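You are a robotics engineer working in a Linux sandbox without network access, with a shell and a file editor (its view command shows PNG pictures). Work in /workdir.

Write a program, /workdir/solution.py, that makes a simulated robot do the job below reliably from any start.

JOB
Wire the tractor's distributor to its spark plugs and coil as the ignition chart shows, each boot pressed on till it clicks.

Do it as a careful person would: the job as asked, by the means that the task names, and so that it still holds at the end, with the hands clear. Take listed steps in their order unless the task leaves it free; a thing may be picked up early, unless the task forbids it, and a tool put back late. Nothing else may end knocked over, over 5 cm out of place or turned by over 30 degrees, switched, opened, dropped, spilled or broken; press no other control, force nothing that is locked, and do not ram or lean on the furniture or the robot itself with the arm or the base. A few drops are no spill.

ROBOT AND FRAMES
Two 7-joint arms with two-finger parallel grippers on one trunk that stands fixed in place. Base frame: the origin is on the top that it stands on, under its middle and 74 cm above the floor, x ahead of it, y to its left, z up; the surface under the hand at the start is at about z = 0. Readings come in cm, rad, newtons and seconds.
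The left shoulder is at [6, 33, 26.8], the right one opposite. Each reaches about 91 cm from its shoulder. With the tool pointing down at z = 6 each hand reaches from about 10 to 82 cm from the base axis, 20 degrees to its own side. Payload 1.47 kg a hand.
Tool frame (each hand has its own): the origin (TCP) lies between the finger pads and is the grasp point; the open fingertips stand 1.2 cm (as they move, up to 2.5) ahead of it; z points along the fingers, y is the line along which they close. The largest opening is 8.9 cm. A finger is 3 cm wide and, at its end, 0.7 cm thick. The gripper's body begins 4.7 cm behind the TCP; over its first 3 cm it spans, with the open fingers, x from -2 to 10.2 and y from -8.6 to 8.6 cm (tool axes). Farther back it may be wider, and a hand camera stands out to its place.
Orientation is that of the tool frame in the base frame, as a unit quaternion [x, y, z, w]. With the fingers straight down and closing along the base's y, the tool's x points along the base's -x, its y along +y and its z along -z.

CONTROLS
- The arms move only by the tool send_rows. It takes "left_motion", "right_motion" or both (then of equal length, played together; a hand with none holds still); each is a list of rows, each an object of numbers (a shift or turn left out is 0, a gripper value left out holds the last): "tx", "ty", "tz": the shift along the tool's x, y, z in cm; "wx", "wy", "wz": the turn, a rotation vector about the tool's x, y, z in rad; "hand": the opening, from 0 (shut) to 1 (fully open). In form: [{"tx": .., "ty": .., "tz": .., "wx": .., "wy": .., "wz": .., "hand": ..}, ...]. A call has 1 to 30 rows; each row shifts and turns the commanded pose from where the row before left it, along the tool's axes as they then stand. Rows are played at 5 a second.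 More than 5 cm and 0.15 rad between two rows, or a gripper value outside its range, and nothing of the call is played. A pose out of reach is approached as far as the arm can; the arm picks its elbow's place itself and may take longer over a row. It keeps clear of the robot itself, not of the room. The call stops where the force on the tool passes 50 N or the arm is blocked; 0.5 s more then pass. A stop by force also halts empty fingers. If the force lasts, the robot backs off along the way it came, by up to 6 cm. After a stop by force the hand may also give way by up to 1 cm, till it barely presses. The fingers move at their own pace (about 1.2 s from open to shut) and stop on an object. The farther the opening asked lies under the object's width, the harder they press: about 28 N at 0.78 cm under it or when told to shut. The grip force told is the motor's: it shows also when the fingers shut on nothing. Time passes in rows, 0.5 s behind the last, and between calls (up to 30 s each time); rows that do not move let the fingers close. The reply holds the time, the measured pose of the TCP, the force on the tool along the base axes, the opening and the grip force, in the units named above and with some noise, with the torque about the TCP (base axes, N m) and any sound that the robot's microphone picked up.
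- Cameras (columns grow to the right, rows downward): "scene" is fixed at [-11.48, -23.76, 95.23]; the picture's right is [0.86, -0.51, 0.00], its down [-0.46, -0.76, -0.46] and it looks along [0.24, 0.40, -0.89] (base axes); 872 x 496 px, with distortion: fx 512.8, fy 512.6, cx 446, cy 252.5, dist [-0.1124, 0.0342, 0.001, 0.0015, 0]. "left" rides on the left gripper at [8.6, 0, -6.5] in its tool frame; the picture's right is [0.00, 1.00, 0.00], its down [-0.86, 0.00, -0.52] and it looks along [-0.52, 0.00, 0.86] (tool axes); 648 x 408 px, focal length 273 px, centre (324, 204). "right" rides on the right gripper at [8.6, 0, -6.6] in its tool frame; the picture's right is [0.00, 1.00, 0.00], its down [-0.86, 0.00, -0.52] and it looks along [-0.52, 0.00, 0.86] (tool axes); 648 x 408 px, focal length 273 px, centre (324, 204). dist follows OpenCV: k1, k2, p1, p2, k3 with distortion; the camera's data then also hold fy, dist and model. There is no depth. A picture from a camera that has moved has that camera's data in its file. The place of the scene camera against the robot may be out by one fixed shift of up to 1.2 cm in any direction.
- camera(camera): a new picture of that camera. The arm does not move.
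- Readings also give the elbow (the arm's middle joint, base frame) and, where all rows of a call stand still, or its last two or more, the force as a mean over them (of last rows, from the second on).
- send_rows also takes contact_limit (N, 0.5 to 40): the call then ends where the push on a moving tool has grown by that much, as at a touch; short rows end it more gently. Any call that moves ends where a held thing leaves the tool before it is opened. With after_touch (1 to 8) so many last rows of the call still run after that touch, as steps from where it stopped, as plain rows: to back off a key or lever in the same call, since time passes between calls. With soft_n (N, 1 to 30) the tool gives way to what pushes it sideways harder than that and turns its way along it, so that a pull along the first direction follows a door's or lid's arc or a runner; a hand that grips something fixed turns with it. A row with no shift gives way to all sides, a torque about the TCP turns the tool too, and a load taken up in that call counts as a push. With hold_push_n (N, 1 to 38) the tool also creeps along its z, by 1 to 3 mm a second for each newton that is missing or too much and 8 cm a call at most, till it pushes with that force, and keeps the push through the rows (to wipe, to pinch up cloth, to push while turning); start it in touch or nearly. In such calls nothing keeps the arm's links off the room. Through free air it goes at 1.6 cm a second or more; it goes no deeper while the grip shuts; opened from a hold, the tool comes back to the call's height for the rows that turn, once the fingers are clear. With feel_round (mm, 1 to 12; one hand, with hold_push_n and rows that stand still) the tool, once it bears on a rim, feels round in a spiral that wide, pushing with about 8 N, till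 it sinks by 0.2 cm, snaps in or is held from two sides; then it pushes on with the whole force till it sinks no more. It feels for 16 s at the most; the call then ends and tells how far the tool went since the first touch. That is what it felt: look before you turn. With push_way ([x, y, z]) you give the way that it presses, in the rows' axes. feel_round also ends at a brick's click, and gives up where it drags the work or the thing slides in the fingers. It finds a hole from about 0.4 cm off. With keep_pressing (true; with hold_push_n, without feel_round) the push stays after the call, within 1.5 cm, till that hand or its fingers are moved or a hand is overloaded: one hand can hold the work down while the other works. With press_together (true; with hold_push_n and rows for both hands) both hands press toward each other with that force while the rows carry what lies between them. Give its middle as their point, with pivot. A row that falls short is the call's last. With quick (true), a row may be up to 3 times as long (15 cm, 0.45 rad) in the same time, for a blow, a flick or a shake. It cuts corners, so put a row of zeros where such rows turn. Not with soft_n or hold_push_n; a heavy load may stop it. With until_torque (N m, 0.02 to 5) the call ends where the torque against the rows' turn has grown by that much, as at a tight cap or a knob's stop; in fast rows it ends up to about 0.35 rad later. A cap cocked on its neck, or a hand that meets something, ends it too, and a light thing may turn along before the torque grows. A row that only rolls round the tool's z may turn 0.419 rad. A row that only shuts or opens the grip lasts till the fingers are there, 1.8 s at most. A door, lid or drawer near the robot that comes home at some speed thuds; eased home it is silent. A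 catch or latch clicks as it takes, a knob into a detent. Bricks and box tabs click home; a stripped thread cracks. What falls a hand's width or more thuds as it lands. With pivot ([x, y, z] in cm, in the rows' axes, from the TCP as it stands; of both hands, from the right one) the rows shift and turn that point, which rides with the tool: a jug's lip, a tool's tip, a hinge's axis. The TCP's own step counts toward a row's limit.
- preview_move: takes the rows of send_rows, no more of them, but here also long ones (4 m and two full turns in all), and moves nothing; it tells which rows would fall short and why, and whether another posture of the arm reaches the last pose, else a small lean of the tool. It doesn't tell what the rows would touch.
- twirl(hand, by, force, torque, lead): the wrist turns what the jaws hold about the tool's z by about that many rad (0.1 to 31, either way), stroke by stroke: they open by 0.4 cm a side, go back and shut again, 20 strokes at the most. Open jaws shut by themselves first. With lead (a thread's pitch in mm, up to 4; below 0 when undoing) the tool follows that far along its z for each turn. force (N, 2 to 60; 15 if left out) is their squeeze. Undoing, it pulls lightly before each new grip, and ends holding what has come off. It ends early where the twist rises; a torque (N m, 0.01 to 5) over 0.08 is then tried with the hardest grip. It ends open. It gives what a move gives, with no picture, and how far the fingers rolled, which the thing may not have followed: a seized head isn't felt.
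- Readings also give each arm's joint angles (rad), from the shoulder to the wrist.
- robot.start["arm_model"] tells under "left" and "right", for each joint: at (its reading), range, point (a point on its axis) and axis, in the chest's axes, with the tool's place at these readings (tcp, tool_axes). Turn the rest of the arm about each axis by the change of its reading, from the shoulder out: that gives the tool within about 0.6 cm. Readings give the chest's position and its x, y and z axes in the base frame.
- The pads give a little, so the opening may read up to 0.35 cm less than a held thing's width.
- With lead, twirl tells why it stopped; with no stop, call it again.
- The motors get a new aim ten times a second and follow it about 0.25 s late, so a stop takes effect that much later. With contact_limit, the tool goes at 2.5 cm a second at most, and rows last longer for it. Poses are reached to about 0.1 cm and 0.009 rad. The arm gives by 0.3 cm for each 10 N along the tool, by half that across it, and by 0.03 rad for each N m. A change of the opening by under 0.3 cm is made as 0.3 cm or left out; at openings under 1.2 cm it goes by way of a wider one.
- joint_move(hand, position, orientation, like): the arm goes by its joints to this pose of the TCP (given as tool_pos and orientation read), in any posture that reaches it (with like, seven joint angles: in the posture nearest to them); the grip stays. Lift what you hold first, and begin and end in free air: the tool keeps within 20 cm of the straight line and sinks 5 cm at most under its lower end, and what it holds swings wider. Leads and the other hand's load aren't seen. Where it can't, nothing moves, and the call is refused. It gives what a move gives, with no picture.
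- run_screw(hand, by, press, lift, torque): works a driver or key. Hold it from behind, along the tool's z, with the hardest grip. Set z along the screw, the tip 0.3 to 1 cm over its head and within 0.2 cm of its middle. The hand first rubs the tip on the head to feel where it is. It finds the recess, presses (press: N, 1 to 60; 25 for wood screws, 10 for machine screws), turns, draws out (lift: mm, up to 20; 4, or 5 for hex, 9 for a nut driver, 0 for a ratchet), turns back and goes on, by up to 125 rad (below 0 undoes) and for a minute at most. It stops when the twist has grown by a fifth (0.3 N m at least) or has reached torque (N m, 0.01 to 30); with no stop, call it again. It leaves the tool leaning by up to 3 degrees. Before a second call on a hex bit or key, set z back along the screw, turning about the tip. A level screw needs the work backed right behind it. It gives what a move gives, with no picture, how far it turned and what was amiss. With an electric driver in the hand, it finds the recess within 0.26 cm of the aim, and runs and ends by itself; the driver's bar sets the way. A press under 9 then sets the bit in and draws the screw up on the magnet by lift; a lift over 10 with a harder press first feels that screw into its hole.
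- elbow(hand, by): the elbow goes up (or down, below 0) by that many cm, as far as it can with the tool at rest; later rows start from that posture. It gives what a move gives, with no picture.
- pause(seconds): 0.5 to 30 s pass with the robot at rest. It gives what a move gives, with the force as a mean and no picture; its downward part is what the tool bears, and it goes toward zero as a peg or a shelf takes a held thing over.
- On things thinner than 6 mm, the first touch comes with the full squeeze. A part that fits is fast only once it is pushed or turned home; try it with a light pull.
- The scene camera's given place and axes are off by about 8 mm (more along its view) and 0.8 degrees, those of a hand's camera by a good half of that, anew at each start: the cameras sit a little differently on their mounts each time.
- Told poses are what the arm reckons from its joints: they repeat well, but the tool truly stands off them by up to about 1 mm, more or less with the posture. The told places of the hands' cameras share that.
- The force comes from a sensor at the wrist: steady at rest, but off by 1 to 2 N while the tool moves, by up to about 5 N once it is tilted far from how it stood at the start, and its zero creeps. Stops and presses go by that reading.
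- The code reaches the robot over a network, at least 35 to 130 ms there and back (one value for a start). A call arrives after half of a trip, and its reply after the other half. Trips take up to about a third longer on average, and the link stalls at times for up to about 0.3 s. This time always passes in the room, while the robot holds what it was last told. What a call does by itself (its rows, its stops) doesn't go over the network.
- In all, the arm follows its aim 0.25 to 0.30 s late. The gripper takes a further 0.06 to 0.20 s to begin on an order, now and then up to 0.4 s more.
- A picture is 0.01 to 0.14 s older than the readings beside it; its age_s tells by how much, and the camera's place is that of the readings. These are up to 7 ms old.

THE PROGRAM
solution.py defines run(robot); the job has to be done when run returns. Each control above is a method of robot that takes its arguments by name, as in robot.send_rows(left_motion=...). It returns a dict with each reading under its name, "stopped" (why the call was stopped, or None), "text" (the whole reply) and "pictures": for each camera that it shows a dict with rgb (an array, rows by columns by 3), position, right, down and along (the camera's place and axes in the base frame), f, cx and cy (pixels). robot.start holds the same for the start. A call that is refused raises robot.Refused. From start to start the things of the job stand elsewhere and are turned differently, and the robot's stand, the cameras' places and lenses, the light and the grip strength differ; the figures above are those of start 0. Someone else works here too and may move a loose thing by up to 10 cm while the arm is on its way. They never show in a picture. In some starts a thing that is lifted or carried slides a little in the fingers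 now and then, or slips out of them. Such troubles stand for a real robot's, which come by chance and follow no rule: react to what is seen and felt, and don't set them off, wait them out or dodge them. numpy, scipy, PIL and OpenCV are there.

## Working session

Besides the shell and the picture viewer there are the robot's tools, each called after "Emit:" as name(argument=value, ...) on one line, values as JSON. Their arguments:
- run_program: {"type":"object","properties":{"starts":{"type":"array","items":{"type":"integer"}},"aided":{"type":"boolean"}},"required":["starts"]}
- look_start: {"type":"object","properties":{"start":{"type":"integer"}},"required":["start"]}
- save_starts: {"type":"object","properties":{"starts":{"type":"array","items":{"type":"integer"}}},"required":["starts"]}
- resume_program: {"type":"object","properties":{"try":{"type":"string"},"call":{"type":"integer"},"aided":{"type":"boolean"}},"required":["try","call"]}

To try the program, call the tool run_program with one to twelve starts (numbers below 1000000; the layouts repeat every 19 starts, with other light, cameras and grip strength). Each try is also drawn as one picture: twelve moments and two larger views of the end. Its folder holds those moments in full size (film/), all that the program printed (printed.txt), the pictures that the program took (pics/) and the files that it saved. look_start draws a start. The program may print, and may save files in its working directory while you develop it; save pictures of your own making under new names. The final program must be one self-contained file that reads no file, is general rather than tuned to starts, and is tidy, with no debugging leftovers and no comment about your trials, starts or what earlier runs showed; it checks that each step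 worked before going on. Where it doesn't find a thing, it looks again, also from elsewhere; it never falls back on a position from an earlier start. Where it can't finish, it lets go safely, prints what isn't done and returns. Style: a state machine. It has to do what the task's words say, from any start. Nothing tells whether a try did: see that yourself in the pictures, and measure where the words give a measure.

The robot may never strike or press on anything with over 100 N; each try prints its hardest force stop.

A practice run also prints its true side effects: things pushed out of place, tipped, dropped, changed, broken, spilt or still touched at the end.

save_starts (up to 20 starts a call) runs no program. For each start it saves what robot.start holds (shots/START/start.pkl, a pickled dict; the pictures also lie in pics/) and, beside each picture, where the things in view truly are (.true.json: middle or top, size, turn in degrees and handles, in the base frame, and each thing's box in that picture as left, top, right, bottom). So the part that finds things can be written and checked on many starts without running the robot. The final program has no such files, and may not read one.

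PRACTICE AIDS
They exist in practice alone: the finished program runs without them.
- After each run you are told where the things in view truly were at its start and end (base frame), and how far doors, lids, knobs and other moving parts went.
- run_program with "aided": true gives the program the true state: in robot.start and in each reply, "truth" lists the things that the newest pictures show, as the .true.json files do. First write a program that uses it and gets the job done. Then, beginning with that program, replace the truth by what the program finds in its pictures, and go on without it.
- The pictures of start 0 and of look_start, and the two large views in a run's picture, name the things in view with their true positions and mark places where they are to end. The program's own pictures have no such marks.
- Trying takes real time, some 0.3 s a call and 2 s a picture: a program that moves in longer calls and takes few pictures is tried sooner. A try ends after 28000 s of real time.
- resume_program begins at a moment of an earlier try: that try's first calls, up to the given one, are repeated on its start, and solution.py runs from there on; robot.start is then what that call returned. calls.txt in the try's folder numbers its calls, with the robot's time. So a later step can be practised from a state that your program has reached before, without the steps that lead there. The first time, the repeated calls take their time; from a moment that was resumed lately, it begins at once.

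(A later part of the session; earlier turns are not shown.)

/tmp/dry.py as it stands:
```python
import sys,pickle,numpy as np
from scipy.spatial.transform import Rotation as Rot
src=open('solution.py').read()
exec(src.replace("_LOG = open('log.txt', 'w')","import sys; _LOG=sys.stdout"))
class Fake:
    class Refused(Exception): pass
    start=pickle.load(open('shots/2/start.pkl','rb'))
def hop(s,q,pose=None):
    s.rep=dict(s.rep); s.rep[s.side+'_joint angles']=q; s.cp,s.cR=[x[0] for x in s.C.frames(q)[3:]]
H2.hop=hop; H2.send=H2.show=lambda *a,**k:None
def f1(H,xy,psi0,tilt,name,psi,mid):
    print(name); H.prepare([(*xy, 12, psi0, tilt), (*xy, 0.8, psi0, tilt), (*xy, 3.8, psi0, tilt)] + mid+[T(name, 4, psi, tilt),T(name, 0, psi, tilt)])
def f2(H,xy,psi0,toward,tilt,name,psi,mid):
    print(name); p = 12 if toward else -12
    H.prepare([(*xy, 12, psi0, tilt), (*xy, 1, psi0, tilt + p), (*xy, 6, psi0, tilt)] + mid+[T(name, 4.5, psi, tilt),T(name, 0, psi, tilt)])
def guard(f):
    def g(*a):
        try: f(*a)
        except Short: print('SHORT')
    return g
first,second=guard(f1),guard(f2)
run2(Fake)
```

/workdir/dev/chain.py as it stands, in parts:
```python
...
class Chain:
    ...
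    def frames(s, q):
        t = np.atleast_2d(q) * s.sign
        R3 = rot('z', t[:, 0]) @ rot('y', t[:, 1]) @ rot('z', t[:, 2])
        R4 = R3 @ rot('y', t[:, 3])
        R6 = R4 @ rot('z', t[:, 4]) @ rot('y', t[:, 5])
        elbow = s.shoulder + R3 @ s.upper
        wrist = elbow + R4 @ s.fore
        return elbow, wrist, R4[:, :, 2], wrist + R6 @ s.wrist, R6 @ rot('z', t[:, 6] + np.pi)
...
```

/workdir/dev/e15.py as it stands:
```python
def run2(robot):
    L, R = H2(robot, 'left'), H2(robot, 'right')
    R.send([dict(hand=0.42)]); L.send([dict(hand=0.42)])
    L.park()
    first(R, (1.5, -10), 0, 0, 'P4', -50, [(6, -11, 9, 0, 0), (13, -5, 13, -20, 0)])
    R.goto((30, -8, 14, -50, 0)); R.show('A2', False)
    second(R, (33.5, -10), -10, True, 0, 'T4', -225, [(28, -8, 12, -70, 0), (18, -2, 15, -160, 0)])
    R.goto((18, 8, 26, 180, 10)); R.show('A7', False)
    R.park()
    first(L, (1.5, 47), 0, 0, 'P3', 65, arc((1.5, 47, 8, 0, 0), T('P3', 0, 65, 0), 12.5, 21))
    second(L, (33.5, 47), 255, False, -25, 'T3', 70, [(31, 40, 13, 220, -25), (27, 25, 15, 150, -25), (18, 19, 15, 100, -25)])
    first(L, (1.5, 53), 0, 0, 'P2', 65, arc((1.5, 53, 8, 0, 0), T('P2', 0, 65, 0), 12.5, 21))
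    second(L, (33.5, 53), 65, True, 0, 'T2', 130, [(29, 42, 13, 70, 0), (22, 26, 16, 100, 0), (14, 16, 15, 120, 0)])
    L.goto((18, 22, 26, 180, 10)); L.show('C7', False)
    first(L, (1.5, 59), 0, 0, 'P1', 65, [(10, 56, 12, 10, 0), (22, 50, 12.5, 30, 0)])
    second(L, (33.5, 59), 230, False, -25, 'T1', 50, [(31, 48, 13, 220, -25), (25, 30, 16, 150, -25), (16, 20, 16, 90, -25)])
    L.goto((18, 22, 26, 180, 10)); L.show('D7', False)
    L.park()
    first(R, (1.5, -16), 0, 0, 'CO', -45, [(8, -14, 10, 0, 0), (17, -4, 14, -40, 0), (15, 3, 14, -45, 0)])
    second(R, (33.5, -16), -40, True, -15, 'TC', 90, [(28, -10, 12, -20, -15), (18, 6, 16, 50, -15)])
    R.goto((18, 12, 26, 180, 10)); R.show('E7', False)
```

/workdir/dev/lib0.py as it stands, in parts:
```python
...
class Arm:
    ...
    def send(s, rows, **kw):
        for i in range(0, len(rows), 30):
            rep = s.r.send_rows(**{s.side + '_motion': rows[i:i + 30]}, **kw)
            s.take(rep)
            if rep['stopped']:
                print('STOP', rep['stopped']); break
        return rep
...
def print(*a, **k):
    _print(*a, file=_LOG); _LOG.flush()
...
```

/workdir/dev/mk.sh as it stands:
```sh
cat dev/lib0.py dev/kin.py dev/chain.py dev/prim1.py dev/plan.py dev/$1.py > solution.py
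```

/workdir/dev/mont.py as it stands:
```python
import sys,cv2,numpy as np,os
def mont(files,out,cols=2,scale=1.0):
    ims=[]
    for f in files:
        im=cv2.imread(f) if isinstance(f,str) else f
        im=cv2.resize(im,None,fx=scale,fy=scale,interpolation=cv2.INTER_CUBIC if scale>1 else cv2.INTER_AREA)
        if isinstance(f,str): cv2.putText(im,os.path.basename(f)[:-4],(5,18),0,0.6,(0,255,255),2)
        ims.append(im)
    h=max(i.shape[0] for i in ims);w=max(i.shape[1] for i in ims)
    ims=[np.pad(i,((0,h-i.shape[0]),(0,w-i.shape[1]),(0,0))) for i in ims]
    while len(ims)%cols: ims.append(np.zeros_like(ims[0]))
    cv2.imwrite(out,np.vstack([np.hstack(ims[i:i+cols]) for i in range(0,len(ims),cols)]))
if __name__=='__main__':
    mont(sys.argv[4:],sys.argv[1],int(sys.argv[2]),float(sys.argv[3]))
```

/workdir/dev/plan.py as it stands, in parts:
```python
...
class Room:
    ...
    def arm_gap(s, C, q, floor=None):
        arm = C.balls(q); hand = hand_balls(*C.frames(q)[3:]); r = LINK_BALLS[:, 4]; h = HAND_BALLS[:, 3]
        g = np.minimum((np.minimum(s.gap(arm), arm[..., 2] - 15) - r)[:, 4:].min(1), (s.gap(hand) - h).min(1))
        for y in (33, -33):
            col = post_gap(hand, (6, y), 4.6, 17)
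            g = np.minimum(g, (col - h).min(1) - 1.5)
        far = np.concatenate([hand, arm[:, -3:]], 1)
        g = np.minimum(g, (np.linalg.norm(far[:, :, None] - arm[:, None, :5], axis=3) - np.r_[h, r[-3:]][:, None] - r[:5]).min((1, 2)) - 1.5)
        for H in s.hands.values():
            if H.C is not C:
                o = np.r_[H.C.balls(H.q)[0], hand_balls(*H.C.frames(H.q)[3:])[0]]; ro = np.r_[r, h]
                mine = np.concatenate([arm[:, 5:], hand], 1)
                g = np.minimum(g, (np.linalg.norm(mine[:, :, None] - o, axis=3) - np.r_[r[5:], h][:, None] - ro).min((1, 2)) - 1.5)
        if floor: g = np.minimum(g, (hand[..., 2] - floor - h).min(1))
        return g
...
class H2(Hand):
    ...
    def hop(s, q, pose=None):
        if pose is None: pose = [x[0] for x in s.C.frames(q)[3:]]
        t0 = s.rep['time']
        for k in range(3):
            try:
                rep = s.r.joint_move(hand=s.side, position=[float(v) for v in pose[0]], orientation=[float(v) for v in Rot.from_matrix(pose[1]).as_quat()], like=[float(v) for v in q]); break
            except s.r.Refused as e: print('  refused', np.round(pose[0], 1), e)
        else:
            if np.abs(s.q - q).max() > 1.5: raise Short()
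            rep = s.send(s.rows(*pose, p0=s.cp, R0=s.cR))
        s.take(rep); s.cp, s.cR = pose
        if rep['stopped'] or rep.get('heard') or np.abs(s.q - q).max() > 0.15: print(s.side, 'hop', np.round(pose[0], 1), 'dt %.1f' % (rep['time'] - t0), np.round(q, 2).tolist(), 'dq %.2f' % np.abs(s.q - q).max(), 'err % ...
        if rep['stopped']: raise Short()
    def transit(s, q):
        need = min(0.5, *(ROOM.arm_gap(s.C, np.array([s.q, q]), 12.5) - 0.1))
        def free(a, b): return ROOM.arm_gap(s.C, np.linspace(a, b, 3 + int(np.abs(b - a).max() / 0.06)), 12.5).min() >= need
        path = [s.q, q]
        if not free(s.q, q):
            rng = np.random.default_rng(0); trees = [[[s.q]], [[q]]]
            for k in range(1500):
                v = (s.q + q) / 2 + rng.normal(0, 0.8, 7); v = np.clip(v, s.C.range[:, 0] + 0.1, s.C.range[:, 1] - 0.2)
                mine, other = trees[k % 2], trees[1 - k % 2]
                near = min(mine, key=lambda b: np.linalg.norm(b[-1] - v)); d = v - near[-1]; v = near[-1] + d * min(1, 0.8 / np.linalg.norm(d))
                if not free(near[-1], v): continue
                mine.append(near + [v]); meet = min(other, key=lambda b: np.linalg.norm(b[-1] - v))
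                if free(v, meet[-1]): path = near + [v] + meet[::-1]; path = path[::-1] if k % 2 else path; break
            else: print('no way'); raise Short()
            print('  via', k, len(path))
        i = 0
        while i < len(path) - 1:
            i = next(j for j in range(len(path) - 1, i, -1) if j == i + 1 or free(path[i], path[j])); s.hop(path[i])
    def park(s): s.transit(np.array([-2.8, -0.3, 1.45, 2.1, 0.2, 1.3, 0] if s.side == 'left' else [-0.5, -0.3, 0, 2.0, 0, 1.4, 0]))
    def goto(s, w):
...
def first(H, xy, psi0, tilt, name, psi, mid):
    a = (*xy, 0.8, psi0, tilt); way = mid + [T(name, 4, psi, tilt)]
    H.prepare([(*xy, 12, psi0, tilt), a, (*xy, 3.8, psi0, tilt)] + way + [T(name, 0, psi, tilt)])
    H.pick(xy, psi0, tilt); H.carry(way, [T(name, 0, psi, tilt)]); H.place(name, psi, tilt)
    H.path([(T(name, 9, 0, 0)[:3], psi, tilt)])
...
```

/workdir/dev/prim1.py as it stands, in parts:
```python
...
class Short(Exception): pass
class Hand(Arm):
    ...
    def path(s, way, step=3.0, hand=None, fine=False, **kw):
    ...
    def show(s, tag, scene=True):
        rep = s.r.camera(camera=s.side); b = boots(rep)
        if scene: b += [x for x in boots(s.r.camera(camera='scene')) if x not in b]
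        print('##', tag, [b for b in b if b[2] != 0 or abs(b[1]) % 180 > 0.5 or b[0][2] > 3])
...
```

```bash
cd /workdir; D=$(ls -d runs/* | tail -1); grep -v "cost\|via\|^shut" $D/log.txt | cut -c1-250; ls $D/pics/*.png | xargs -n1 basename | tr '\n' ' '
```

```text
  before [([2.0, -10.0, 2.7], 0.0, 0)]
  inhand [-0.47 -0.08  0.75] yaw 0 tilt 1
  inhand [-0.45  0.01  0.82] yaw 1 tilt 1
  PUSH P4 OK [(1.2, 7.0, ''), (0.83, 4.8, ''), (0.61, 8.3, ''), (0.52, 15.1, ''), (0.41, 21.4, ''), (0.01, 17.4, 'snap')]
## A2 [([20.5, 6.1, 9.9], -49.0, 0), ([33.2, -10.3, 2.9], 176.0, 13)]
  parked ([33.2, -10.3, 2.9], 176.0, 13)
  inhand [0.54 0.   0.82] yaw 181 tilt 3
  inhand [0.56 0.04 0.8 ] yaw 182 tilt 3
  PUSH T4 OK [(1.3, 7.2, ''), (1.2, 12.4, ''), (0.73, 9.2, ''), (0.72, 13.8, ''), (0.65, 18.3, ''), (0.57, 22.5, ''), (0.14, 19.3, 'snap')]
## A7 [([20.5, 6.1, 9.9], -49.0, 0), ([10.0, 17.1, 9.7], -45.0, 1)]
  before [([2.0, 47.0, 2.7], 0.0, 0)]
  inhand [-0.45 -0.01  0.75] yaw 0 tilt 0
  inhand [-0.44 -0.03  0.72] yaw -1 tilt 0
  PUSH P3 OK [(1.04, 4.0, ''), (0.77, 4.4, ''), (0.6, 6.6, ''), (0.47, 13.1, ''), (0.35, 17.8, ''), (-0.01, 16.1, 'snap')]
  parked ([33.2, 46.6, 2.9], -98.0, 9)
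  inhand [-0.65 -0.    0.86] yaw -1 tilt 4
  inhand [-0.64  0.05  0.8 ] yaw 1 tilt 6
  PUSH T3 OK [(1.16, 9.9, ''), (0.79, 6.3, ''), (0.7, 13.5, ''), (0.6, 21.3, ''), (0.55, 27.7, ''), (0.16, 23.1, 'snap')]
  refused [ 1.5 53.  15.8] it found no way there; nothing moved
  refused [ 1.5 53.  15.8] it found no way there; nothing moved
  refused [ 1.5 53.  15.8] it found no way there; nothing moved
short
000_left.png 000_right.png 000_scene.png 010_right.png 015_right.png 021_right.png 036_right.png 041_right.png 049_right.png 057_right.png 073_right.png 080_left.png 085_left.png 091_left.png 108_left.png 116_left.png 122_left.png 
```

```bash
cd /workdir; python3 - <<'E'
s=open('dev/plan.py').read()
s=s.replace("free(path[i], path[j])); s.hop(path[i])","free(path[i], path[j])); s.swing(path[i])")
s=s.replace("    def park(s)","""    def swing(s, q):
        p = s.C.frames(np.linspace(s.q, q, 21))[3]
        off = np.linalg.norm(p[:, None] - np.linspace(p[0], p[-1], 21), axis=2).min(1).max()
        if off > 12 or p[:, 2].min() < min(p[0, 2], p[-1, 2]) - 3:
            s.swing((s.q + q) / 2); s.swing(q)
        else: s.hop(q)
    def park(s)""")
open('dev/plan.py','w').write(s)
s=open('dev/e15.py').read()
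a=s.index("    R.send("); b=s.index("    first(L, (1.5, 53)")
open('dev/e17.py','w').write(s[:a]+s[b:])
E
sh dev/mk.sh e17; tail -5 runs/020_start2/calls.txt
```

```text
108 135.4 s send_rows
109 136.3 s send_rows
110 137.4 s send_rows
111 138.6 s send_rows
112 139.7 s send_rows
```

Emit:
resume_program(try="runs/020_start2", call=112, aided=true)

```text
start 2: the program ran to its end; ended at 357 s after 178 calls; force stops 0; side effects: none; picture: runs/021_start2/film.png
truly, at the start (base frame, cm): orange ignition lead middle [17.5, 59.0, 1.5]; orange lead boot middle [2.0, 59.0, 2.7], turned 0.0 degrees; orange lead boot middle [33.0, 59.0, 2.7], turned 180.0 degrees; orange ignition lead middle [17.5, 53.0, 1.5]; orange lead boot middle [2.0, 53.0, 2.7], turned 0.0 degrees; orange lead boot middle [33.0, 53.0, 2.7], turned 180.0 degrees; orange ignition lead middle [17.5, 47.0, 1.5]; orange lead boot middle [2.0, 47.0, 2.7], turned 0.0 degrees; orange lead boot middle [33.0, 47.0, 2.7], turned 180.0 degrees; orange ignition lead middle [17.5, -10.0, 1.5]; orange lead boot middle [2.0, -10.0, 2.7], turned 0.0 degrees; orange lead boot middle [33.0, -10.0, 2.7], turned -180.0 degrees; blue ignition lead middle [17.5, -16.0, 1.5]; blue lead boot middle [2.0, -16.0, 2.7], turned 0.0 degrees; blue lead boot middle [33.0, -16.0, 2.7], turned -180.0 degrees; ignition chart middle [52.4, 18.1, 13.3], turned -86.0 degrees
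truly, at the end (base frame, cm): orange ignition lead middle [18.8, 29.8, 11.5]; orange lead boot middle [20.4, 34.0, 9.9], turned 65.0 degrees; orange lead boot middle [4.7, 23.0, 9.7], turned 51.0 degrees; orange ignition lead middle [15.4, 23.7, 10.9]; orange lead boot middle [20.4, 25.0, 9.9], turned 71.0 degrees; orange lead boot middle [4.7, 17.1, 9.7], turned -47.0 degrees; orange ignition lead middle [18.8, 26.1, 9.3]; orange lead boot middle [20.4, 16.0, 9.9], turned 65.0 degrees; orange lead boot middle [9.8, 23.1, 9.7], turned 71.0 degrees; orange ignition lead middle [20.1, 6.5, 10.9]; orange lead boot middle [20.5, 6.1, 9.9], turned -49.0 degrees; orange lead boot middle [10.0, 17.0, 9.7], turned -46.0 degrees; blue ignition lead middle [14.5, 7.8, 11.1]; blue lead boot middle [9.4, 2.7, 11.1], turned -45.0 degrees; blue lead boot middle [7.0, 19.5, 9.8], turned -89.0 degrees; ignition chart middle [55.0, 20.2, 13.3], turned -95.0 degrees
```

```bash
cd /workdir; D=$(ls -d runs/* | tail -1); grep -v "cost\|via\|^shut" $D/log.txt | cut -c1-290; ls $D/pics/*.png | xargs -n1 basename | tr '\n' ' '
```

```text
  before [([2.0, 53.1, 2.7], 6.0, 0)]
  inhand [-0.6  -0.01  0.83] yaw 6 tilt 0
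  inhand [-0.5   0.02  0.82] yaw 6 tilt 0
  PUSH P2 OK [(1.13, 5.3, ''), (0.72, 4.1, ''), (0.6, 7.9, ''), (0.48, 13.8, ''), (0.19, 12.9, ''), (0.04, 18.1, 'snap')]
  parked ([33.2, 52.9, 2.9], -116.0, 13)
  inhand [0.57 0.   0.82] yaw 180 tilt 2
  inhand [ 0.52 -0.04  0.78] yaw 179 tilt 2
  PUSH T2 OK [(1.3, 9.3, ''), (1.15, 15.4, ''), (0.74, 12.7, ''), (0.66, 17.7, ''), (0.59, 24.5, ''), (0.18, 23.5, 'snap')]
## C7 [([33.0, 59.0, 2.7], 179.0, 0), ([20.4, 25.0, 9.9], 71.0, 0), ([20.4, 16.0, 9.9], 65.0, 0), ([9.8, 23.1, 9.7], 71.0, 3), ([20.5, 6.1, 9.9], -49.0, 0), ([9.9, 17.1, 9.7], -46.0, 0)]
  before [([2.0, 59.0, 2.7], 0.0, 0)]
  inhand [-0.57  0.04  0.73] yaw 0 tilt 1
  inhand [-0.49 -0.    0.72] yaw 0 tilt 3
  PUSH P1 OK [(1.14, 5.9, ''), (1.01, 10.8, ''), (0.58, 7.7, ''), (0.54, 13.4, ''), (0.45, 20.2, ''), (0.37, 26.3, ''), (-0.01, 24.5, 'snap')]
  parked ([33.1, 58.9, 2.9], -131.0, 13)
  inhand [-0.53 -0.06  0.83] yaw 1 tilt 5
  inhand [-0.47  0.06  0.73] yaw 2 tilt 5
  PUSH T1 OK [(1.16, 9.8, ''), (0.77, 7.3, ''), (0.69, 13.2, ''), (0.59, 20.2, ''), (0.38, 19.5, ''), (0.12, 22.4, 'snap')]
## D7 [([20.4, 34.0, 9.9], 65.0, 1), ([4.7, 23.0, 9.7], 51.0, 1), ([20.4, 25.0, 9.9], 71.0, 0), ([20.4, 16.0, 9.9], 65.0, 0), ([9.8, 23.1, 9.7], 71.0, 3), ([20.5, 6.1, 9.9], -49.0, 0), ([9.9, 17.1, 9.7], -46.0, 0)]
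right hop [-18.7 -11.3  96.1] dt 2.0 [0.44, -1.13, 0.45, 1.52, -1.21, 0.2, 0.24] dq 0.38 err 0.29  2.68 
  refused [-19.9  10.8  61.7] it found no way there; nothing moved
  refused [-19.9  10.8  61.7] it found no way there; nothing moved
  refused [-19.9  10.8  61.7] it found no way there; nothing moved
right hop [-19.9  10.8  61.7] dt 1.8 [1.01, -0.78, 0.71, 2.03, -1.8, -0.02, 0.36] dq 0.29 err 26.73  2.68 
  before [([2.0, -16.0, 2.7], 0.0, 0)]
  inhand [-0.55  0.05  0.74] yaw 0 tilt 1
  inhand [-0.48  0.02  0.78] yaw 0 tilt 1
  PUSH CO OK [(1.19, 7.7, ''), (1.09, 12.1, ''), (0.65, 8.8, ''), (0.6, 14.6, ''), (0.52, 20.6, ''), (0.43, 26.7, ''), (0.01, 23.9, 'snap')]
  parked ([33.3, -16.0, 2.9], 143.0, 14)
  inhand [ 0.62 -0.06  0.8 ] yaw 181 tilt 2
  inhand [ 0.68 -0.02  0.77] yaw 180 tilt 1
  PUSH TC OK [(1.19, 6.3, ''), (0.88, 6.3, ''), (0.71, 8.8, ''), (0.6, 13.4, ''), (0.54, 17.6, ''), (0.22, 16.8, 'snap')]
## E7 [([20.4, 34.0, 9.9], 65.0, 1), ([4.7, 23.0, 9.7], 51.0, 1), ([20.4, 25.0, 9.9], 71.0, 0), ([20.4, 16.0, 9.9], 65.0, 0), ([9.8, 23.1, 9.7], 71.0, 3), ([20.5, 6.1, 9.9], -49.0, 0), ([10.0, 17.0, 9.7], -46.0, 0), ([9.4, 2.7, 11.1], -45.0, 0), ([7.0, 19.5, 9.8], -89.0, 1)]
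142_left.png 147_left.png 153_left.png 169_left.png 176_left.png 184_left.png 198_left.png 205_left.png 209_left.png 216_left.png 232_left.png 240_left.png 249_left.png 263_left.png 277_right.png 281_right.png 287_right.png 303_right.png 311_right.png 316_right.png 330_right.png 
```

```bash
cd /workdir; P=runs/021_start2/pics; python3 dev/mont.py v/m1.png 3 1.0 $P/198_left.png $P/263_left.png $P/330_right.png $P/184_left.png $P/249_left.png $P/316_right.png
```

```text
(no output)
```

View /workdir/v/m1.png

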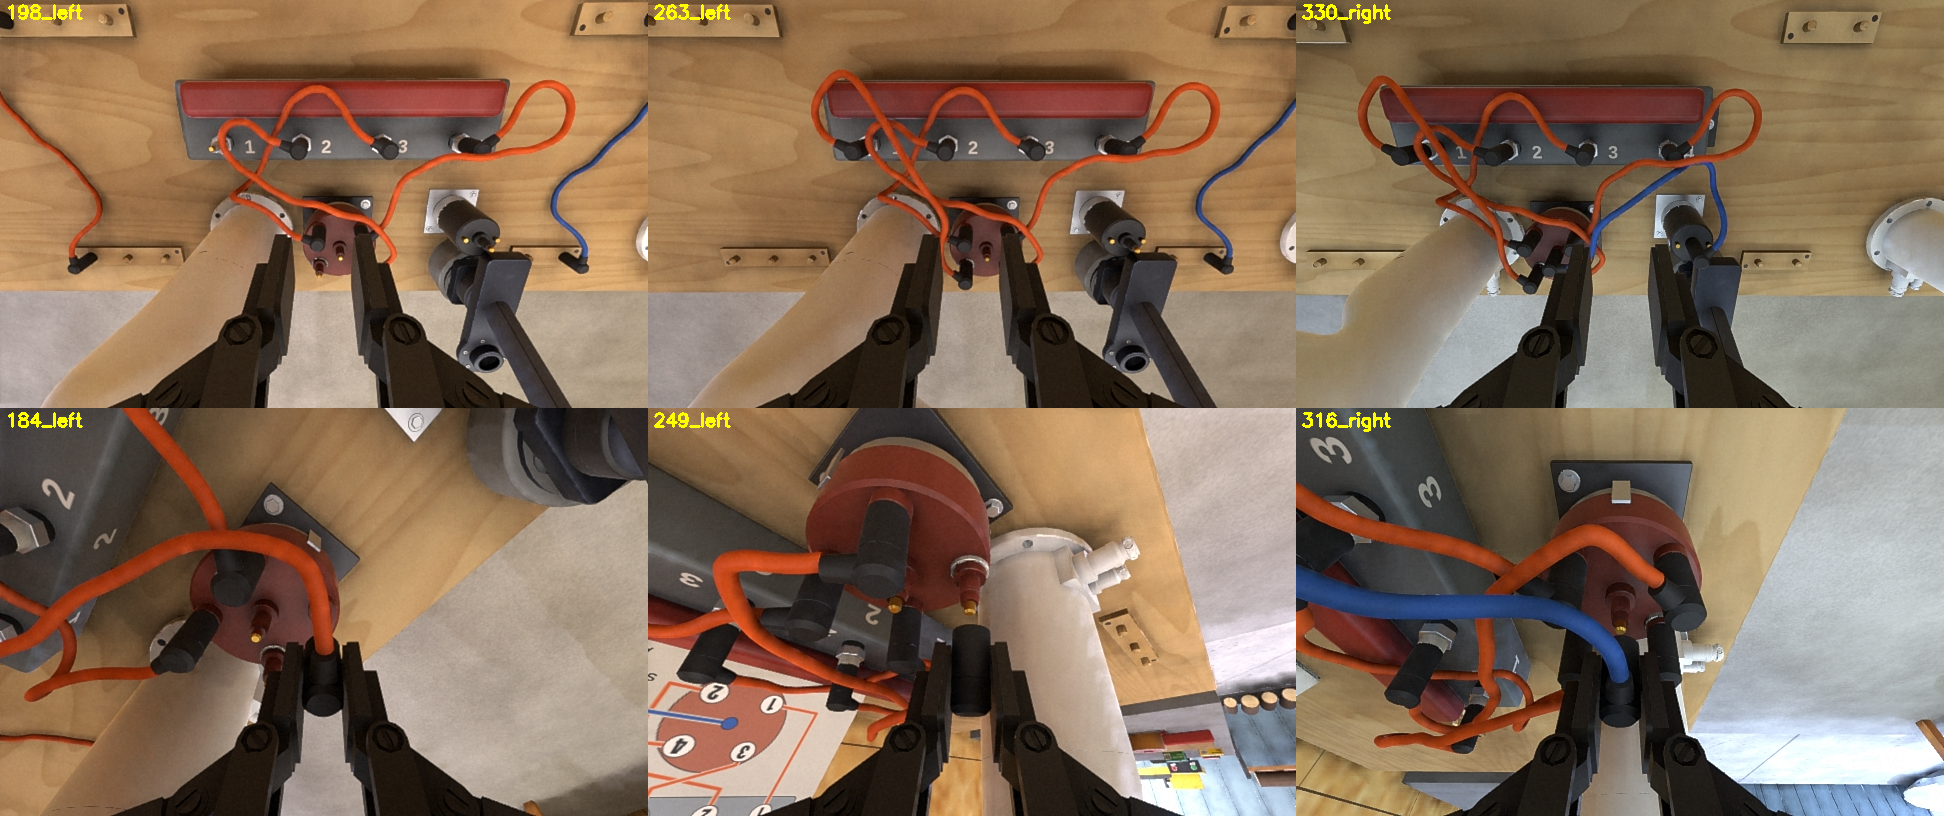

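```bash
cd /workdir; python3 - <<'E'
s=open('dev/plan.py').read()
s=s.replace("        if floor: g = np.minimum(g, (hand[..., 2] - floor - h).min(1))","        if floor: g = np.minimum(g, np.minimum(hand[..., 2] - floor - h, 72 - hand[..., 2]).min(1)); g = np.minimum(g, (hand[..., 0] + 25).min(1))")
s=s.replace("rng.normal(0, 0.8, 7)","rng.normal(0, 0.3 + k / 500, 7) + (q - s.q) * rng.uniform(-0.5, 0.5)")
s=s.replace("            if np.abs(s.q - q).max() > 1.5: raise Short()","            if np.linalg.norm(s.p - pose[0]) > 15: raise Short()")
s=s.replace("        if rep['stopped']: raise Short()","        if rep['stopped']:\n            print(rep['text'][-300:]); s.show('stop'); s.r.pause(seconds=2); s.show('stop'); raise Short()")
open('dev/plan.py','w').write(s)
s=open('dev/e15.py').read()
import re
s=re.sub(r"    [LR]\.goto\(\(\d+, -?\d+, \d+, -?\d+, \d+\)\); [LR]\.show\('\w+', False\)\n","",s)
open('dev/e18.py','w').write(s)
E
sh dev/mk.sh e18; time python3 /tmp/dry.py | cut -c1-100 | grep -v '^ \[' | tr '\n' ' '
```

```text
P4   plan cost 7.6   via 38 8 T4   plan cost 2.8   via 93 9 P3   plan cost 6.7   via 29 9 T3   plan cost 2.4   via 31 8 P2   plan cost 3.0 T2   plan cost 13.7 P1   plan cost 8.1 T1   plan cost 3.2 CO   plan cost 9.1   via 34 10 TC   plan cost 3.2   via 112 10 real	0m5.118s
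user	0m4.745s
sys	0m0.285s
```

Emit:
run_program(starts=[21,22,23,25,28,30,34,37], aided=true)

```text
start 21: the program ran to its end; ended at 336 s after 291 calls; force stops 0; side effects: none; picture: runs/022_start21/film.png
truly, at the start (base frame, cm): orange ignition lead middle [17.5, 59.0, 1.5]; orange lead boot middle [2.0, 59.0, 2.7], turned 0.0 degrees; orange lead boot middle [33.0, 59.0, 2.7], turned 180.0 degrees; orange ignition lead middle [17.5, 53.0, 1.5]; orange lead boot middle [2.0, 53.0, 2.7], turned 0.0 degrees; orange lead boot middle [33.0, 53.0, 2.7], turned 180.0 degrees; orange ignition lead middle [17.5, 47.0, 1.5]; orange lead boot middle [2.0, 47.0, 2.7], turned 0.0 degrees; orange lead boot middle [33.0, 47.0, 2.7], turned 180.0 degrees; orange ignition lead middle [17.5, -10.0, 1.5]; orange lead boot middle [2.0, -10.0, 2.7], turned 0.0 degrees; orange lead boot middle [33.0, -10.0, 2.7], turned -180.0 degrees; blue ignition lead middle [17.5, -16.0, 1.5]; blue lead boot middle [2.0, -16.0, 2.7], turned 0.0 degrees; blue lead boot middle [33.0, -16.0, 2.7], turned -180.0 degrees; ignition chart middle [52.4, 18.1, 13.3], turned -86.0 degrees
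truly, at the end (base frame, cm): orange ignition lead middle [18.8, 29.5, 11.6]; orange lead boot middle [20.4, 34.0, 10.1], turned 65.0 degrees; orange lead boot middle [4.7, 23.0, 9.7], turned 49.0 degrees; orange ignition lead middle [15.7, 23.6, 10.8]; orange lead boot middle [20.4, 25.0, 9.9], turned 69.0 degrees; orange lead boot middle [4.7, 17.1, 9.7], turned -44.0 degrees; orange ignition lead middle [18.5, 26.1, 9.4]; orange lead boot middle [20.4, 16.0, 9.9], turned 66.0 degrees; orange lead boot middle [9.7, 23.0, 9.7], turned 72.0 degrees; orange ignition lead middle [20.1, 6.4, 10.9]; orange lead boot middle [20.5, 6.1, 9.9], turned -50.0 degrees; orange lead boot middle [10.0, 17.0, 9.7], turned -45.0 degrees; blue ignition lead middle [14.7, 7.9, 11.1]; blue lead boot middle [9.4, 2.6, 11.1], turned -44.0 degrees; blue lead boot middle [7.1, 19.6, 10.0], turned -81.0 degrees

start 22: the program ran to its end; ended at 329 s after 281 calls; force stops 0; side effects: none; picture: runs/022_start22/film.png
truly, at the start (base frame, cm): orange ignition lead middle [17.5, 59.0, 1.5]; orange lead boot middle [2.0, 59.0, 2.7], turned 0.0 degrees; orange lead boot middle [33.0, 59.0, 2.7], turned 180.0 degrees; orange ignition lead middle [17.5, 53.0, 1.5]; orange lead boot middle [2.0, 53.0, 2.7], turned 0.0 degrees; orange lead boot middle [33.0, 53.0, 2.7], turned 180.0 degrees; orange ignition lead middle [17.5, 47.0, 1.5]; orange lead boot middle [2.0, 47.0, 2.7], turned 0.0 degrees; orange lead boot middle [33.0, 47.0, 2.7], turned 180.0 degrees; orange ignition lead middle [17.5, -10.0, 1.5]; orange lead boot middle [33.0, -10.0, 2.7], turned -180.0 degrees; blue ignition lead middle [17.5, -16.0, 1.5]; blue lead boot middle [33.0, -16.0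, 2.7], turned -180.0 degrees; ignition chart middle [49.4, 19.2, 13.3], turned -81.0 degrees
truly, at the end (base frame, cm): orange ignition lead middle [18.6, 29.8, 12.2]; orange lead boot middle [20.4, 33.9, 9.9], turned 64.0 degrees; orange lead boot middle [4.7, 23.0, 9.7], turned 51.0 degrees; orange ignition lead middle [15.6, 23.7, 10.9]; orange lead boot middle [20.4, 25.0, 9.9], turned 71.0 degrees; orange lead boot middle [4.7, 17.1, 9.7], turned -46.0 degrees; orange ignition lead middle [18.4, 26.1, 9.6]; orange lead boot middle [20.4, 16.0, 9.9], turned 65.0 degrees; orange lead boot middle [9.7, 23.0, 10.1], turned 72.0 degrees; orange ignition lead middle [19.9, 6.4, 10.9]; orange lead boot middle [10.0, 17.0, 9.7], turned -46.0 degrees; blue ignition lead middle [14.4, 7.6, 11.4]; blue lead boot middle [9.4, 2.7, 11.1], turned -44.0 degrees; blue lead boot middle [7.0, 19.5, 9.7], turned -89.0 degrees

start 23: the program ran to its end; ended at 339 s after 281 calls; force stops 0; side effects: none; picture: runs/022_start23/film.png
truly, at the start (base frame, cm): orange ignition lead middle [17.5, 59.0, 1.5]; orange lead boot middle [2.0, 59.0, 2.7], turned 0.0 degrees; orange lead boot middle [33.0, 59.0, 2.7], turned 180.0 degrees; orange ignition lead middle [17.5, 53.0, 1.5]; orange lead boot middle [2.0, 53.0, 2.7], turned 0.0 degrees; orange lead boot middle [33.0, 53.0, 2.7], turned 180.0 degrees; orange ignition lead middle [17.5, 47.0, 1.5]; orange lead boot middle [2.0, 47.0, 2.7], turned 0.0 degrees; orange lead boot middle [33.0, 47.0, 2.7], turned 180.0 degrees; orange ignition lead middle [17.5, -10.0, 1.5]; orange lead boot middle [2.0, -10.0, 2.7], turned 0.0 degrees; orange lead boot middle [33.0, -10.0, 2.7], turned -180.0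 degrees; blue ignition lead middle [17.5, -16.0, 1.5]; blue lead boot middle [2.0, -16.0, 2.7], turned 0.0 degrees; blue lead boot middle [33.0, -16.0, 2.7], turned -180.0 degrees; ignition chart middle [53.7, 10.2, 13.3], turned -103.0 degrees
truly, at the end (base frame, cm): orange ignition lead middle [18.6, 30.0, 12.3]; orange lead boot middle [20.4, 33.9, 9.9], turned 64.0 degrees; orange lead boot middle [4.7, 23.0, 9.7], turned 52.0 degrees; orange ignition lead middle [15.5, 23.6, 10.8]; orange lead boot middle [20.4, 25.0, 9.9], turned 71.0 degrees; orange lead boot middle [4.7, 17.1, 9.7], turned -45.0 degrees; orange ignition lead middle [18.4, 26.1, 9.7]; orange lead boot middle [20.4, 16.0, 9.9], turned 65.0 degrees; orange lead boot middle [9.6, 23.0, 10.2], turned 72.0 degrees; orange ignition lead middle [20.1, 6.6, 11.0]; orange lead boot middle [20.5, 6.1, 9.9], turned -50.0 degrees; orange lead boot middle [10.0, 17.0, 9.7], turned -45.0 degrees; blue ignition lead middle [14.5, 7.9, 11.2]; blue lead boot middle [9.4, 2.7, 11.1], turned -44.0 degrees; blue lead boot middle [7.0, 19.5, 9.7], turned -89.0 degrees

start 25: the program ran to its end; ended at 338 s after 284 calls; force stops 0; side effects: none; picture: runs/022_start25/film.png
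truly, at the start (base frame, cm): orange ignition lead middle [17.5, 59.0, 1.5]; orange lead boot middle [2.0, 59.0, 2.7], turned 0.0 degrees; orange lead boot middle [33.0, 59.0, 2.7], turned 180.0 degrees; orange ignition lead middle [17.5, 53.0, 1.5]; orange lead boot middle [2.0, 53.0, 2.7], turned 0.0 degrees; orange lead boot middle [33.0, 53.0, 2.7], turned 180.0 degrees; orange ignition lead middle [17.5, 47.0, 1.5]; orange lead boot middle [2.0, 47.0, 2.7], turned 0.0 degrees; orange lead boot middle [33.0, 47.0, 2.7], turned 180.0 degrees; orange ignition lead middle [17.5, -10.0, 1.5]; orange lead boot middle [2.0, -10.0, 2.7], turned 0.0 degrees; orange lead boot middle [33.0, -10.0, 2.7], turned -180.0 degrees; blue ignition lead middle [17.5, -16.0, 1.5]; blue lead boot middle [2.0, -16.0, 2.7], turned 0.0 degrees; blue lead boot middle [33.0, -16.0, 2.7], turned -180.0 degrees; ignition chart middle [49.8, 20.4, 13.3], turned -97.0 degrees
truly, at the end (base frame, cm): orange ignition lead middle [18.6, 29.9, 12.3]; orange lead boot middle [20.4, 33.9, 9.9], turned 64.0 degrees; orange lead boot middle [4.7, 23.0, 9.7], turned 52.0 degrees; orange ignition lead middle [15.5, 23.6, 10.8]; orange lead boot middle [20.4, 25.0, 10.0], turned 71.0 degrees; orange lead boot middle [4.7, 17.1, 9.7], turned -45.0 degrees; orange ignition lead middle [18.4, 26.0, 9.7]; orange lead boot middle [20.4, 16.0, 9.9], turned 65.0 degrees; orange lead boot middle [9.7, 23.0, 10.1], turned 72.0 degrees; orange ignition lead middle [20.1, 6.6, 11.0]; orange lead boot middle [20.5, 6.1, 10.0], turned -49.0 degrees; orange lead boot middle [10.0, 17.0, 9.7], turned -46.0 degrees; blue ignition lead middle [14.6, 7.9, 11.2]; blue lead boot middle [9.4, 2.7, 11.1], turned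 -45.0 degrees; blue lead boot middle [7.0, 19.5, 9.7], turned -88.0 degrees

start 28: the program ran to its end; ended at 357 s after 282 calls; force stops 0; side effects: none; picture: runs/022_start28/film.png
truly, at the start (base frame, cm): orange ignition lead middle [17.5, 59.0, 1.5]; orange lead boot middle [2.0, 59.0, 2.7], turned 0.0 degrees; orange lead boot middle [33.0, 59.0, 2.7], turned 180.0 degrees; orange ignition lead middle [17.5, 53.0, 1.5]; orange lead boot middle [2.0, 53.0, 2.7], turned 0.0 degrees; orange lead boot middle [33.0, 53.0, 2.7], turned 180.0 degrees; orange ignition lead middle [17.5, 47.0, 1.5]; orange lead boot middle [2.0, 47.0, 2.7], turned 0.0 degrees; orange lead boot middle [33.0, 47.0, 2.7], turned 180.0 degrees; orange ignition lead middle [17.5, -10.0, 1.5]; orange lead boot middle [2.0, -10.0, 2.7], turned 0.0 degrees; orange lead boot middle [33.0, -10.0, 2.7], turned -180.0 degrees; blue ignition lead middle [17.5, -16.0, 1.5]; blue lead boot middle [2.0, -16.0, 2.7], turned 0.0 degrees; blue lead boot middle [33.0, -16.0, 2.7], turned -180.0 degrees; ignition chart middle [52.2, 21.7, 13.3], turned -106.0 degrees
truly, at the end (base frame, cm): orange ignition lead middle [18.8, 29.7, 11.6]; orange lead boot middle [20.4, 33.9, 9.9], turned 64.0 degrees; orange lead boot middle [4.7, 23.0, 9.7], turned 52.0 degrees; orange ignition lead middle [15.5, 23.7, 10.9]; orange lead boot middle [20.4, 25.0, 10.0], turned 71.0 degrees; orange lead boot middle [4.7, 17.1, 9.7], turned -45.0 degrees; orange ignition lead middle [19.0, 26.1, 9.5]; orange lead boot middle [20.4, 16.0, 9.9], turned 65.0 degrees; orange lead boot middle [9.8, 23.1, 9.7], turned 69.0 degrees; orange ignition lead middle [19.9, 6.2, 10.7];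 orange lead boot middle [20.5, 6.1, 9.9], turned -49.0 degrees; orange lead boot middle [9.9, 17.0, 9.7], turned -47.0 degrees; blue ignition lead middle [14.3, 7.4, 11.4]; blue lead boot middle [9.4, 2.7, 11.1], turned -45.0 degrees; blue lead boot middle [7.0, 19.5, 9.7], turned -87.0 degrees

start 30: the program ran to its end; ended at 353 s after 280 calls; force stops 0; side effects: none; picture: runs/022_start30/film.png
truly, at the start (base frame, cm): orange ignition lead middle [17.5, 59.0, 1.5]; orange lead boot middle [2.0, 59.0, 2.7], turned 0.0 degrees; orange lead boot middle [33.0, 59.0, 2.7], turned 180.0 degrees; orange ignition lead middle [17.5, 53.0, 1.5]; orange lead boot middle [2.0, 53.0, 2.7], turned 0.0 degrees; orange lead boot middle [33.0, 53.0, 2.7], turned 180.0 degrees; orange ignition lead middle [17.5, 47.0, 1.5]; orange lead boot middle [2.0, 47.0, 2.7], turned 0.0 degrees; orange lead boot middle [33.0, 47.0, 2.7], turned 180.0 degrees; orange ignition lead middle [17.5, -10.0, 1.5]; orange lead boot middle [33.0, -10.0, 2.7], turned -180.0 degrees; blue ignition lead middle [17.5, -16.0, 1.5]; blue lead boot middle [2.0, -16.0, 2.7], turned 0.0 degrees; blue lead boot middle [33.0, -16.0, 2.7], turned -180.0 degrees; ignition chart middle [52.0, 21.7, 13.3], turned -81.0 degrees
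truly, at the end (base frame, cm): orange ignition lead middle [18.6, 30.3, 12.4]; orange lead boot middle [20.4, 33.9, 9.9], turned 64.0 degrees; orange lead boot middle [4.7, 23.0, 9.7], turned 52.0 degrees; orange ignition lead middle [15.7, 23.6, 10.8]; orange lead boot middle [20.4, 25.0, 9.9], turned 69.0 degrees; orange lead boot middle [4.7, 17.1, 9.7], turned -45.0 degrees; orange ignition lead middle [18.4, 26.2, 9.6]; orange lead boot middle [20.4, 15.9, 9.9], turned 65.0 degrees; orange lead boot middle [9.5, 23.1, 10.2], turned 73.0 degrees; orange ignition lead middle [20.1, 6.5, 10.9]; orange lead boot middle [10.0, 17.0, 9.7], turned -46.0 degrees; blue ignition lead middle [14.5, 7.9, 11.2]; blue lead boot middle [9.4, 2.7, 11.1], turned -44.0 degrees; blue lead boot middle [7.0, 19.5, 9.7], turned -88.0 degrees

start 34: the program ran to its end; ended at 331 s after 283 calls; force stops 0; side effects: none; picture: runs/022_start34/film.png
truly, at the start (base frame, cm): orange ignition lead middle [17.5, 59.0, 1.5]; orange lead boot middle [2.0, 59.0, 2.7], turned 0.0 degrees; orange lead boot middle [33.0, 59.0, 2.7], turned 180.0 degrees; orange ignition lead middle [17.5, 53.0, 1.5]; orange lead boot middle [2.0, 53.0, 2.7], turned 0.0 degrees; orange lead boot middle [33.0, 53.0, 2.7], turned 180.0 degrees; orange ignition lead middle [17.5, 47.0, 1.5]; orange lead boot middle [2.0, 47.0, 2.7], turned 0.0 degrees; orange lead boot middle [33.0, 47.0, 2.7], turned 180.0 degrees; orange ignition lead middle [17.5, -10.0, 1.5]; orange lead boot middle [2.0, -10.0, 2.7], turned 0.0 degrees; orange lead boot middle [33.0, -10.0, 2.7], turned -180.0 degrees; blue ignition lead middle [17.5, -16.0, 1.5]; blue lead boot middle [2.0, -16.0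, 2.7], turned 0.0 degrees; blue lead boot middle [33.0, -16.0, 2.7], turned -180.0 degrees; ignition chart middle [52.5, 26.0, 13.3], turned -101.0 degrees
truly, at the end (base frame, cm): orange ignition lead middle [18.8, 29.6, 11.6]; orange lead boot middle [20.4, 33.9, 9.9], turned 64.0 degrees; orange lead boot middle [4.7, 23.0, 9.7], turned 51.0 degrees; orange ignition lead middle [15.7, 23.6, 10.8]; orange lead boot middle [20.4, 25.0, 9.9], turned 69.0 degrees; orange lead boot middle [4.7, 17.1, 9.7], turned -45.0 degrees; orange ignition lead middle [18.7, 26.1, 9.3]; orange lead boot middle [20.4, 16.0, 9.9], turned 65.0 degrees; orange lead boot middle [9.8, 23.1, 9.7], turned 71.0 degrees; orange ignition lead middle [20.1, 6.6, 10.9]; orange lead boot middle [20.5, 6.1, 9.9], turned -50.0 degrees; orange lead boot middle [10.0, 17.0, 9.7], turned -46.0 degrees; blue ignition lead middle [14.6, 7.9, 11.1]; blue lead boot middle [9.4, 2.6, 11.1], turned -45.0 degrees; blue lead boot middle [7.0, 19.6, 9.8], turned -88.0 degrees

start 37: the program ran to its end; ended at 344 s after 286 calls; force stops 0; side effects: ht lead is still touched; picture: runs/022_start37/film.png
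truly, at the start (base frame, cm): orange ignition lead middle [17.5, 59.0, 1.5]; orange lead boot middle [2.0, 59.0, 2.7], turned 0.0 degrees; orange lead boot middle [33.0, 59.0, 2.7], turned 180.0 degrees; orange ignition lead middle [17.5, 53.0, 1.5]; orange lead boot middle [2.0, 53.0, 2.7], turned 0.0 degrees; orange lead boot middle [33.0, 53.0, 2.7], turned 180.0 degrees; orange ignition lead middle [17.5, 47.0, 1.5]; orange lead boot middle [2.0, 47.0, 2.7], turned 0.0 degrees; orange lead boot middle [33.0, 47.0, 2.7], turned 180.0 degrees; orange ignition lead middle [17.5, -10.0, 1.5]; orange lead boot middle [2.0, -10.0, 2.7], turned 0.0 degrees; orange lead boot middle [33.0, -10.0, 2.7], turned -180.0 degrees; blue ignition lead middle [17.5, -16.0, 1.5]; blue lead boot middle [2.0, -16.0, 2.7], turned 0.0 degrees; blue lead boot middle [33.0, -16.0, 2.7], turned -180.0 degrees; ignition chart middle [51.3, 18.9, 13.3], turned -81.0 degrees
truly, at the end (base frame, cm): orange ignition lead middle [18.6, 30.2, 12.2]; orange lead boot middle [20.4, 33.9, 9.9], turned 64.0 degrees; orange lead boot middle [4.7, 23.0, 9.7], turned 52.0 degrees; orange ignition lead middle [15.6, 23.6, 10.8]; orange lead boot middle [20.4, 25.0, 9.9], turned 70.0 degrees; orange lead boot middle [4.7, 17.1, 9.7], turned -45.0 degrees; orange ignition lead middle [18.4, 26.1, 9.5]; orange lead boot middle [20.4, 16.0, 9.9], turned 65.0 degrees; orange lead boot middle [9.7, 23.1, 10.2], turned 73.0 degrees; orange ignition lead middle [19.9, 6.3, 10.7]; orange lead boot middle [20.5, 6.1, 9.9], turned -50.0 degrees; orange lead boot middle [9.9, 17.0, 9.7], turned -47.0 degrees; blue ignition lead middle [14.4, 7.5, 11.5]; blue lead boot middle [9.4, 2.7, 11.1], turned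 -45.0 degrees; blue lead boot middle [7.0, 19.5, 9.7], turned -88.0 degrees
```

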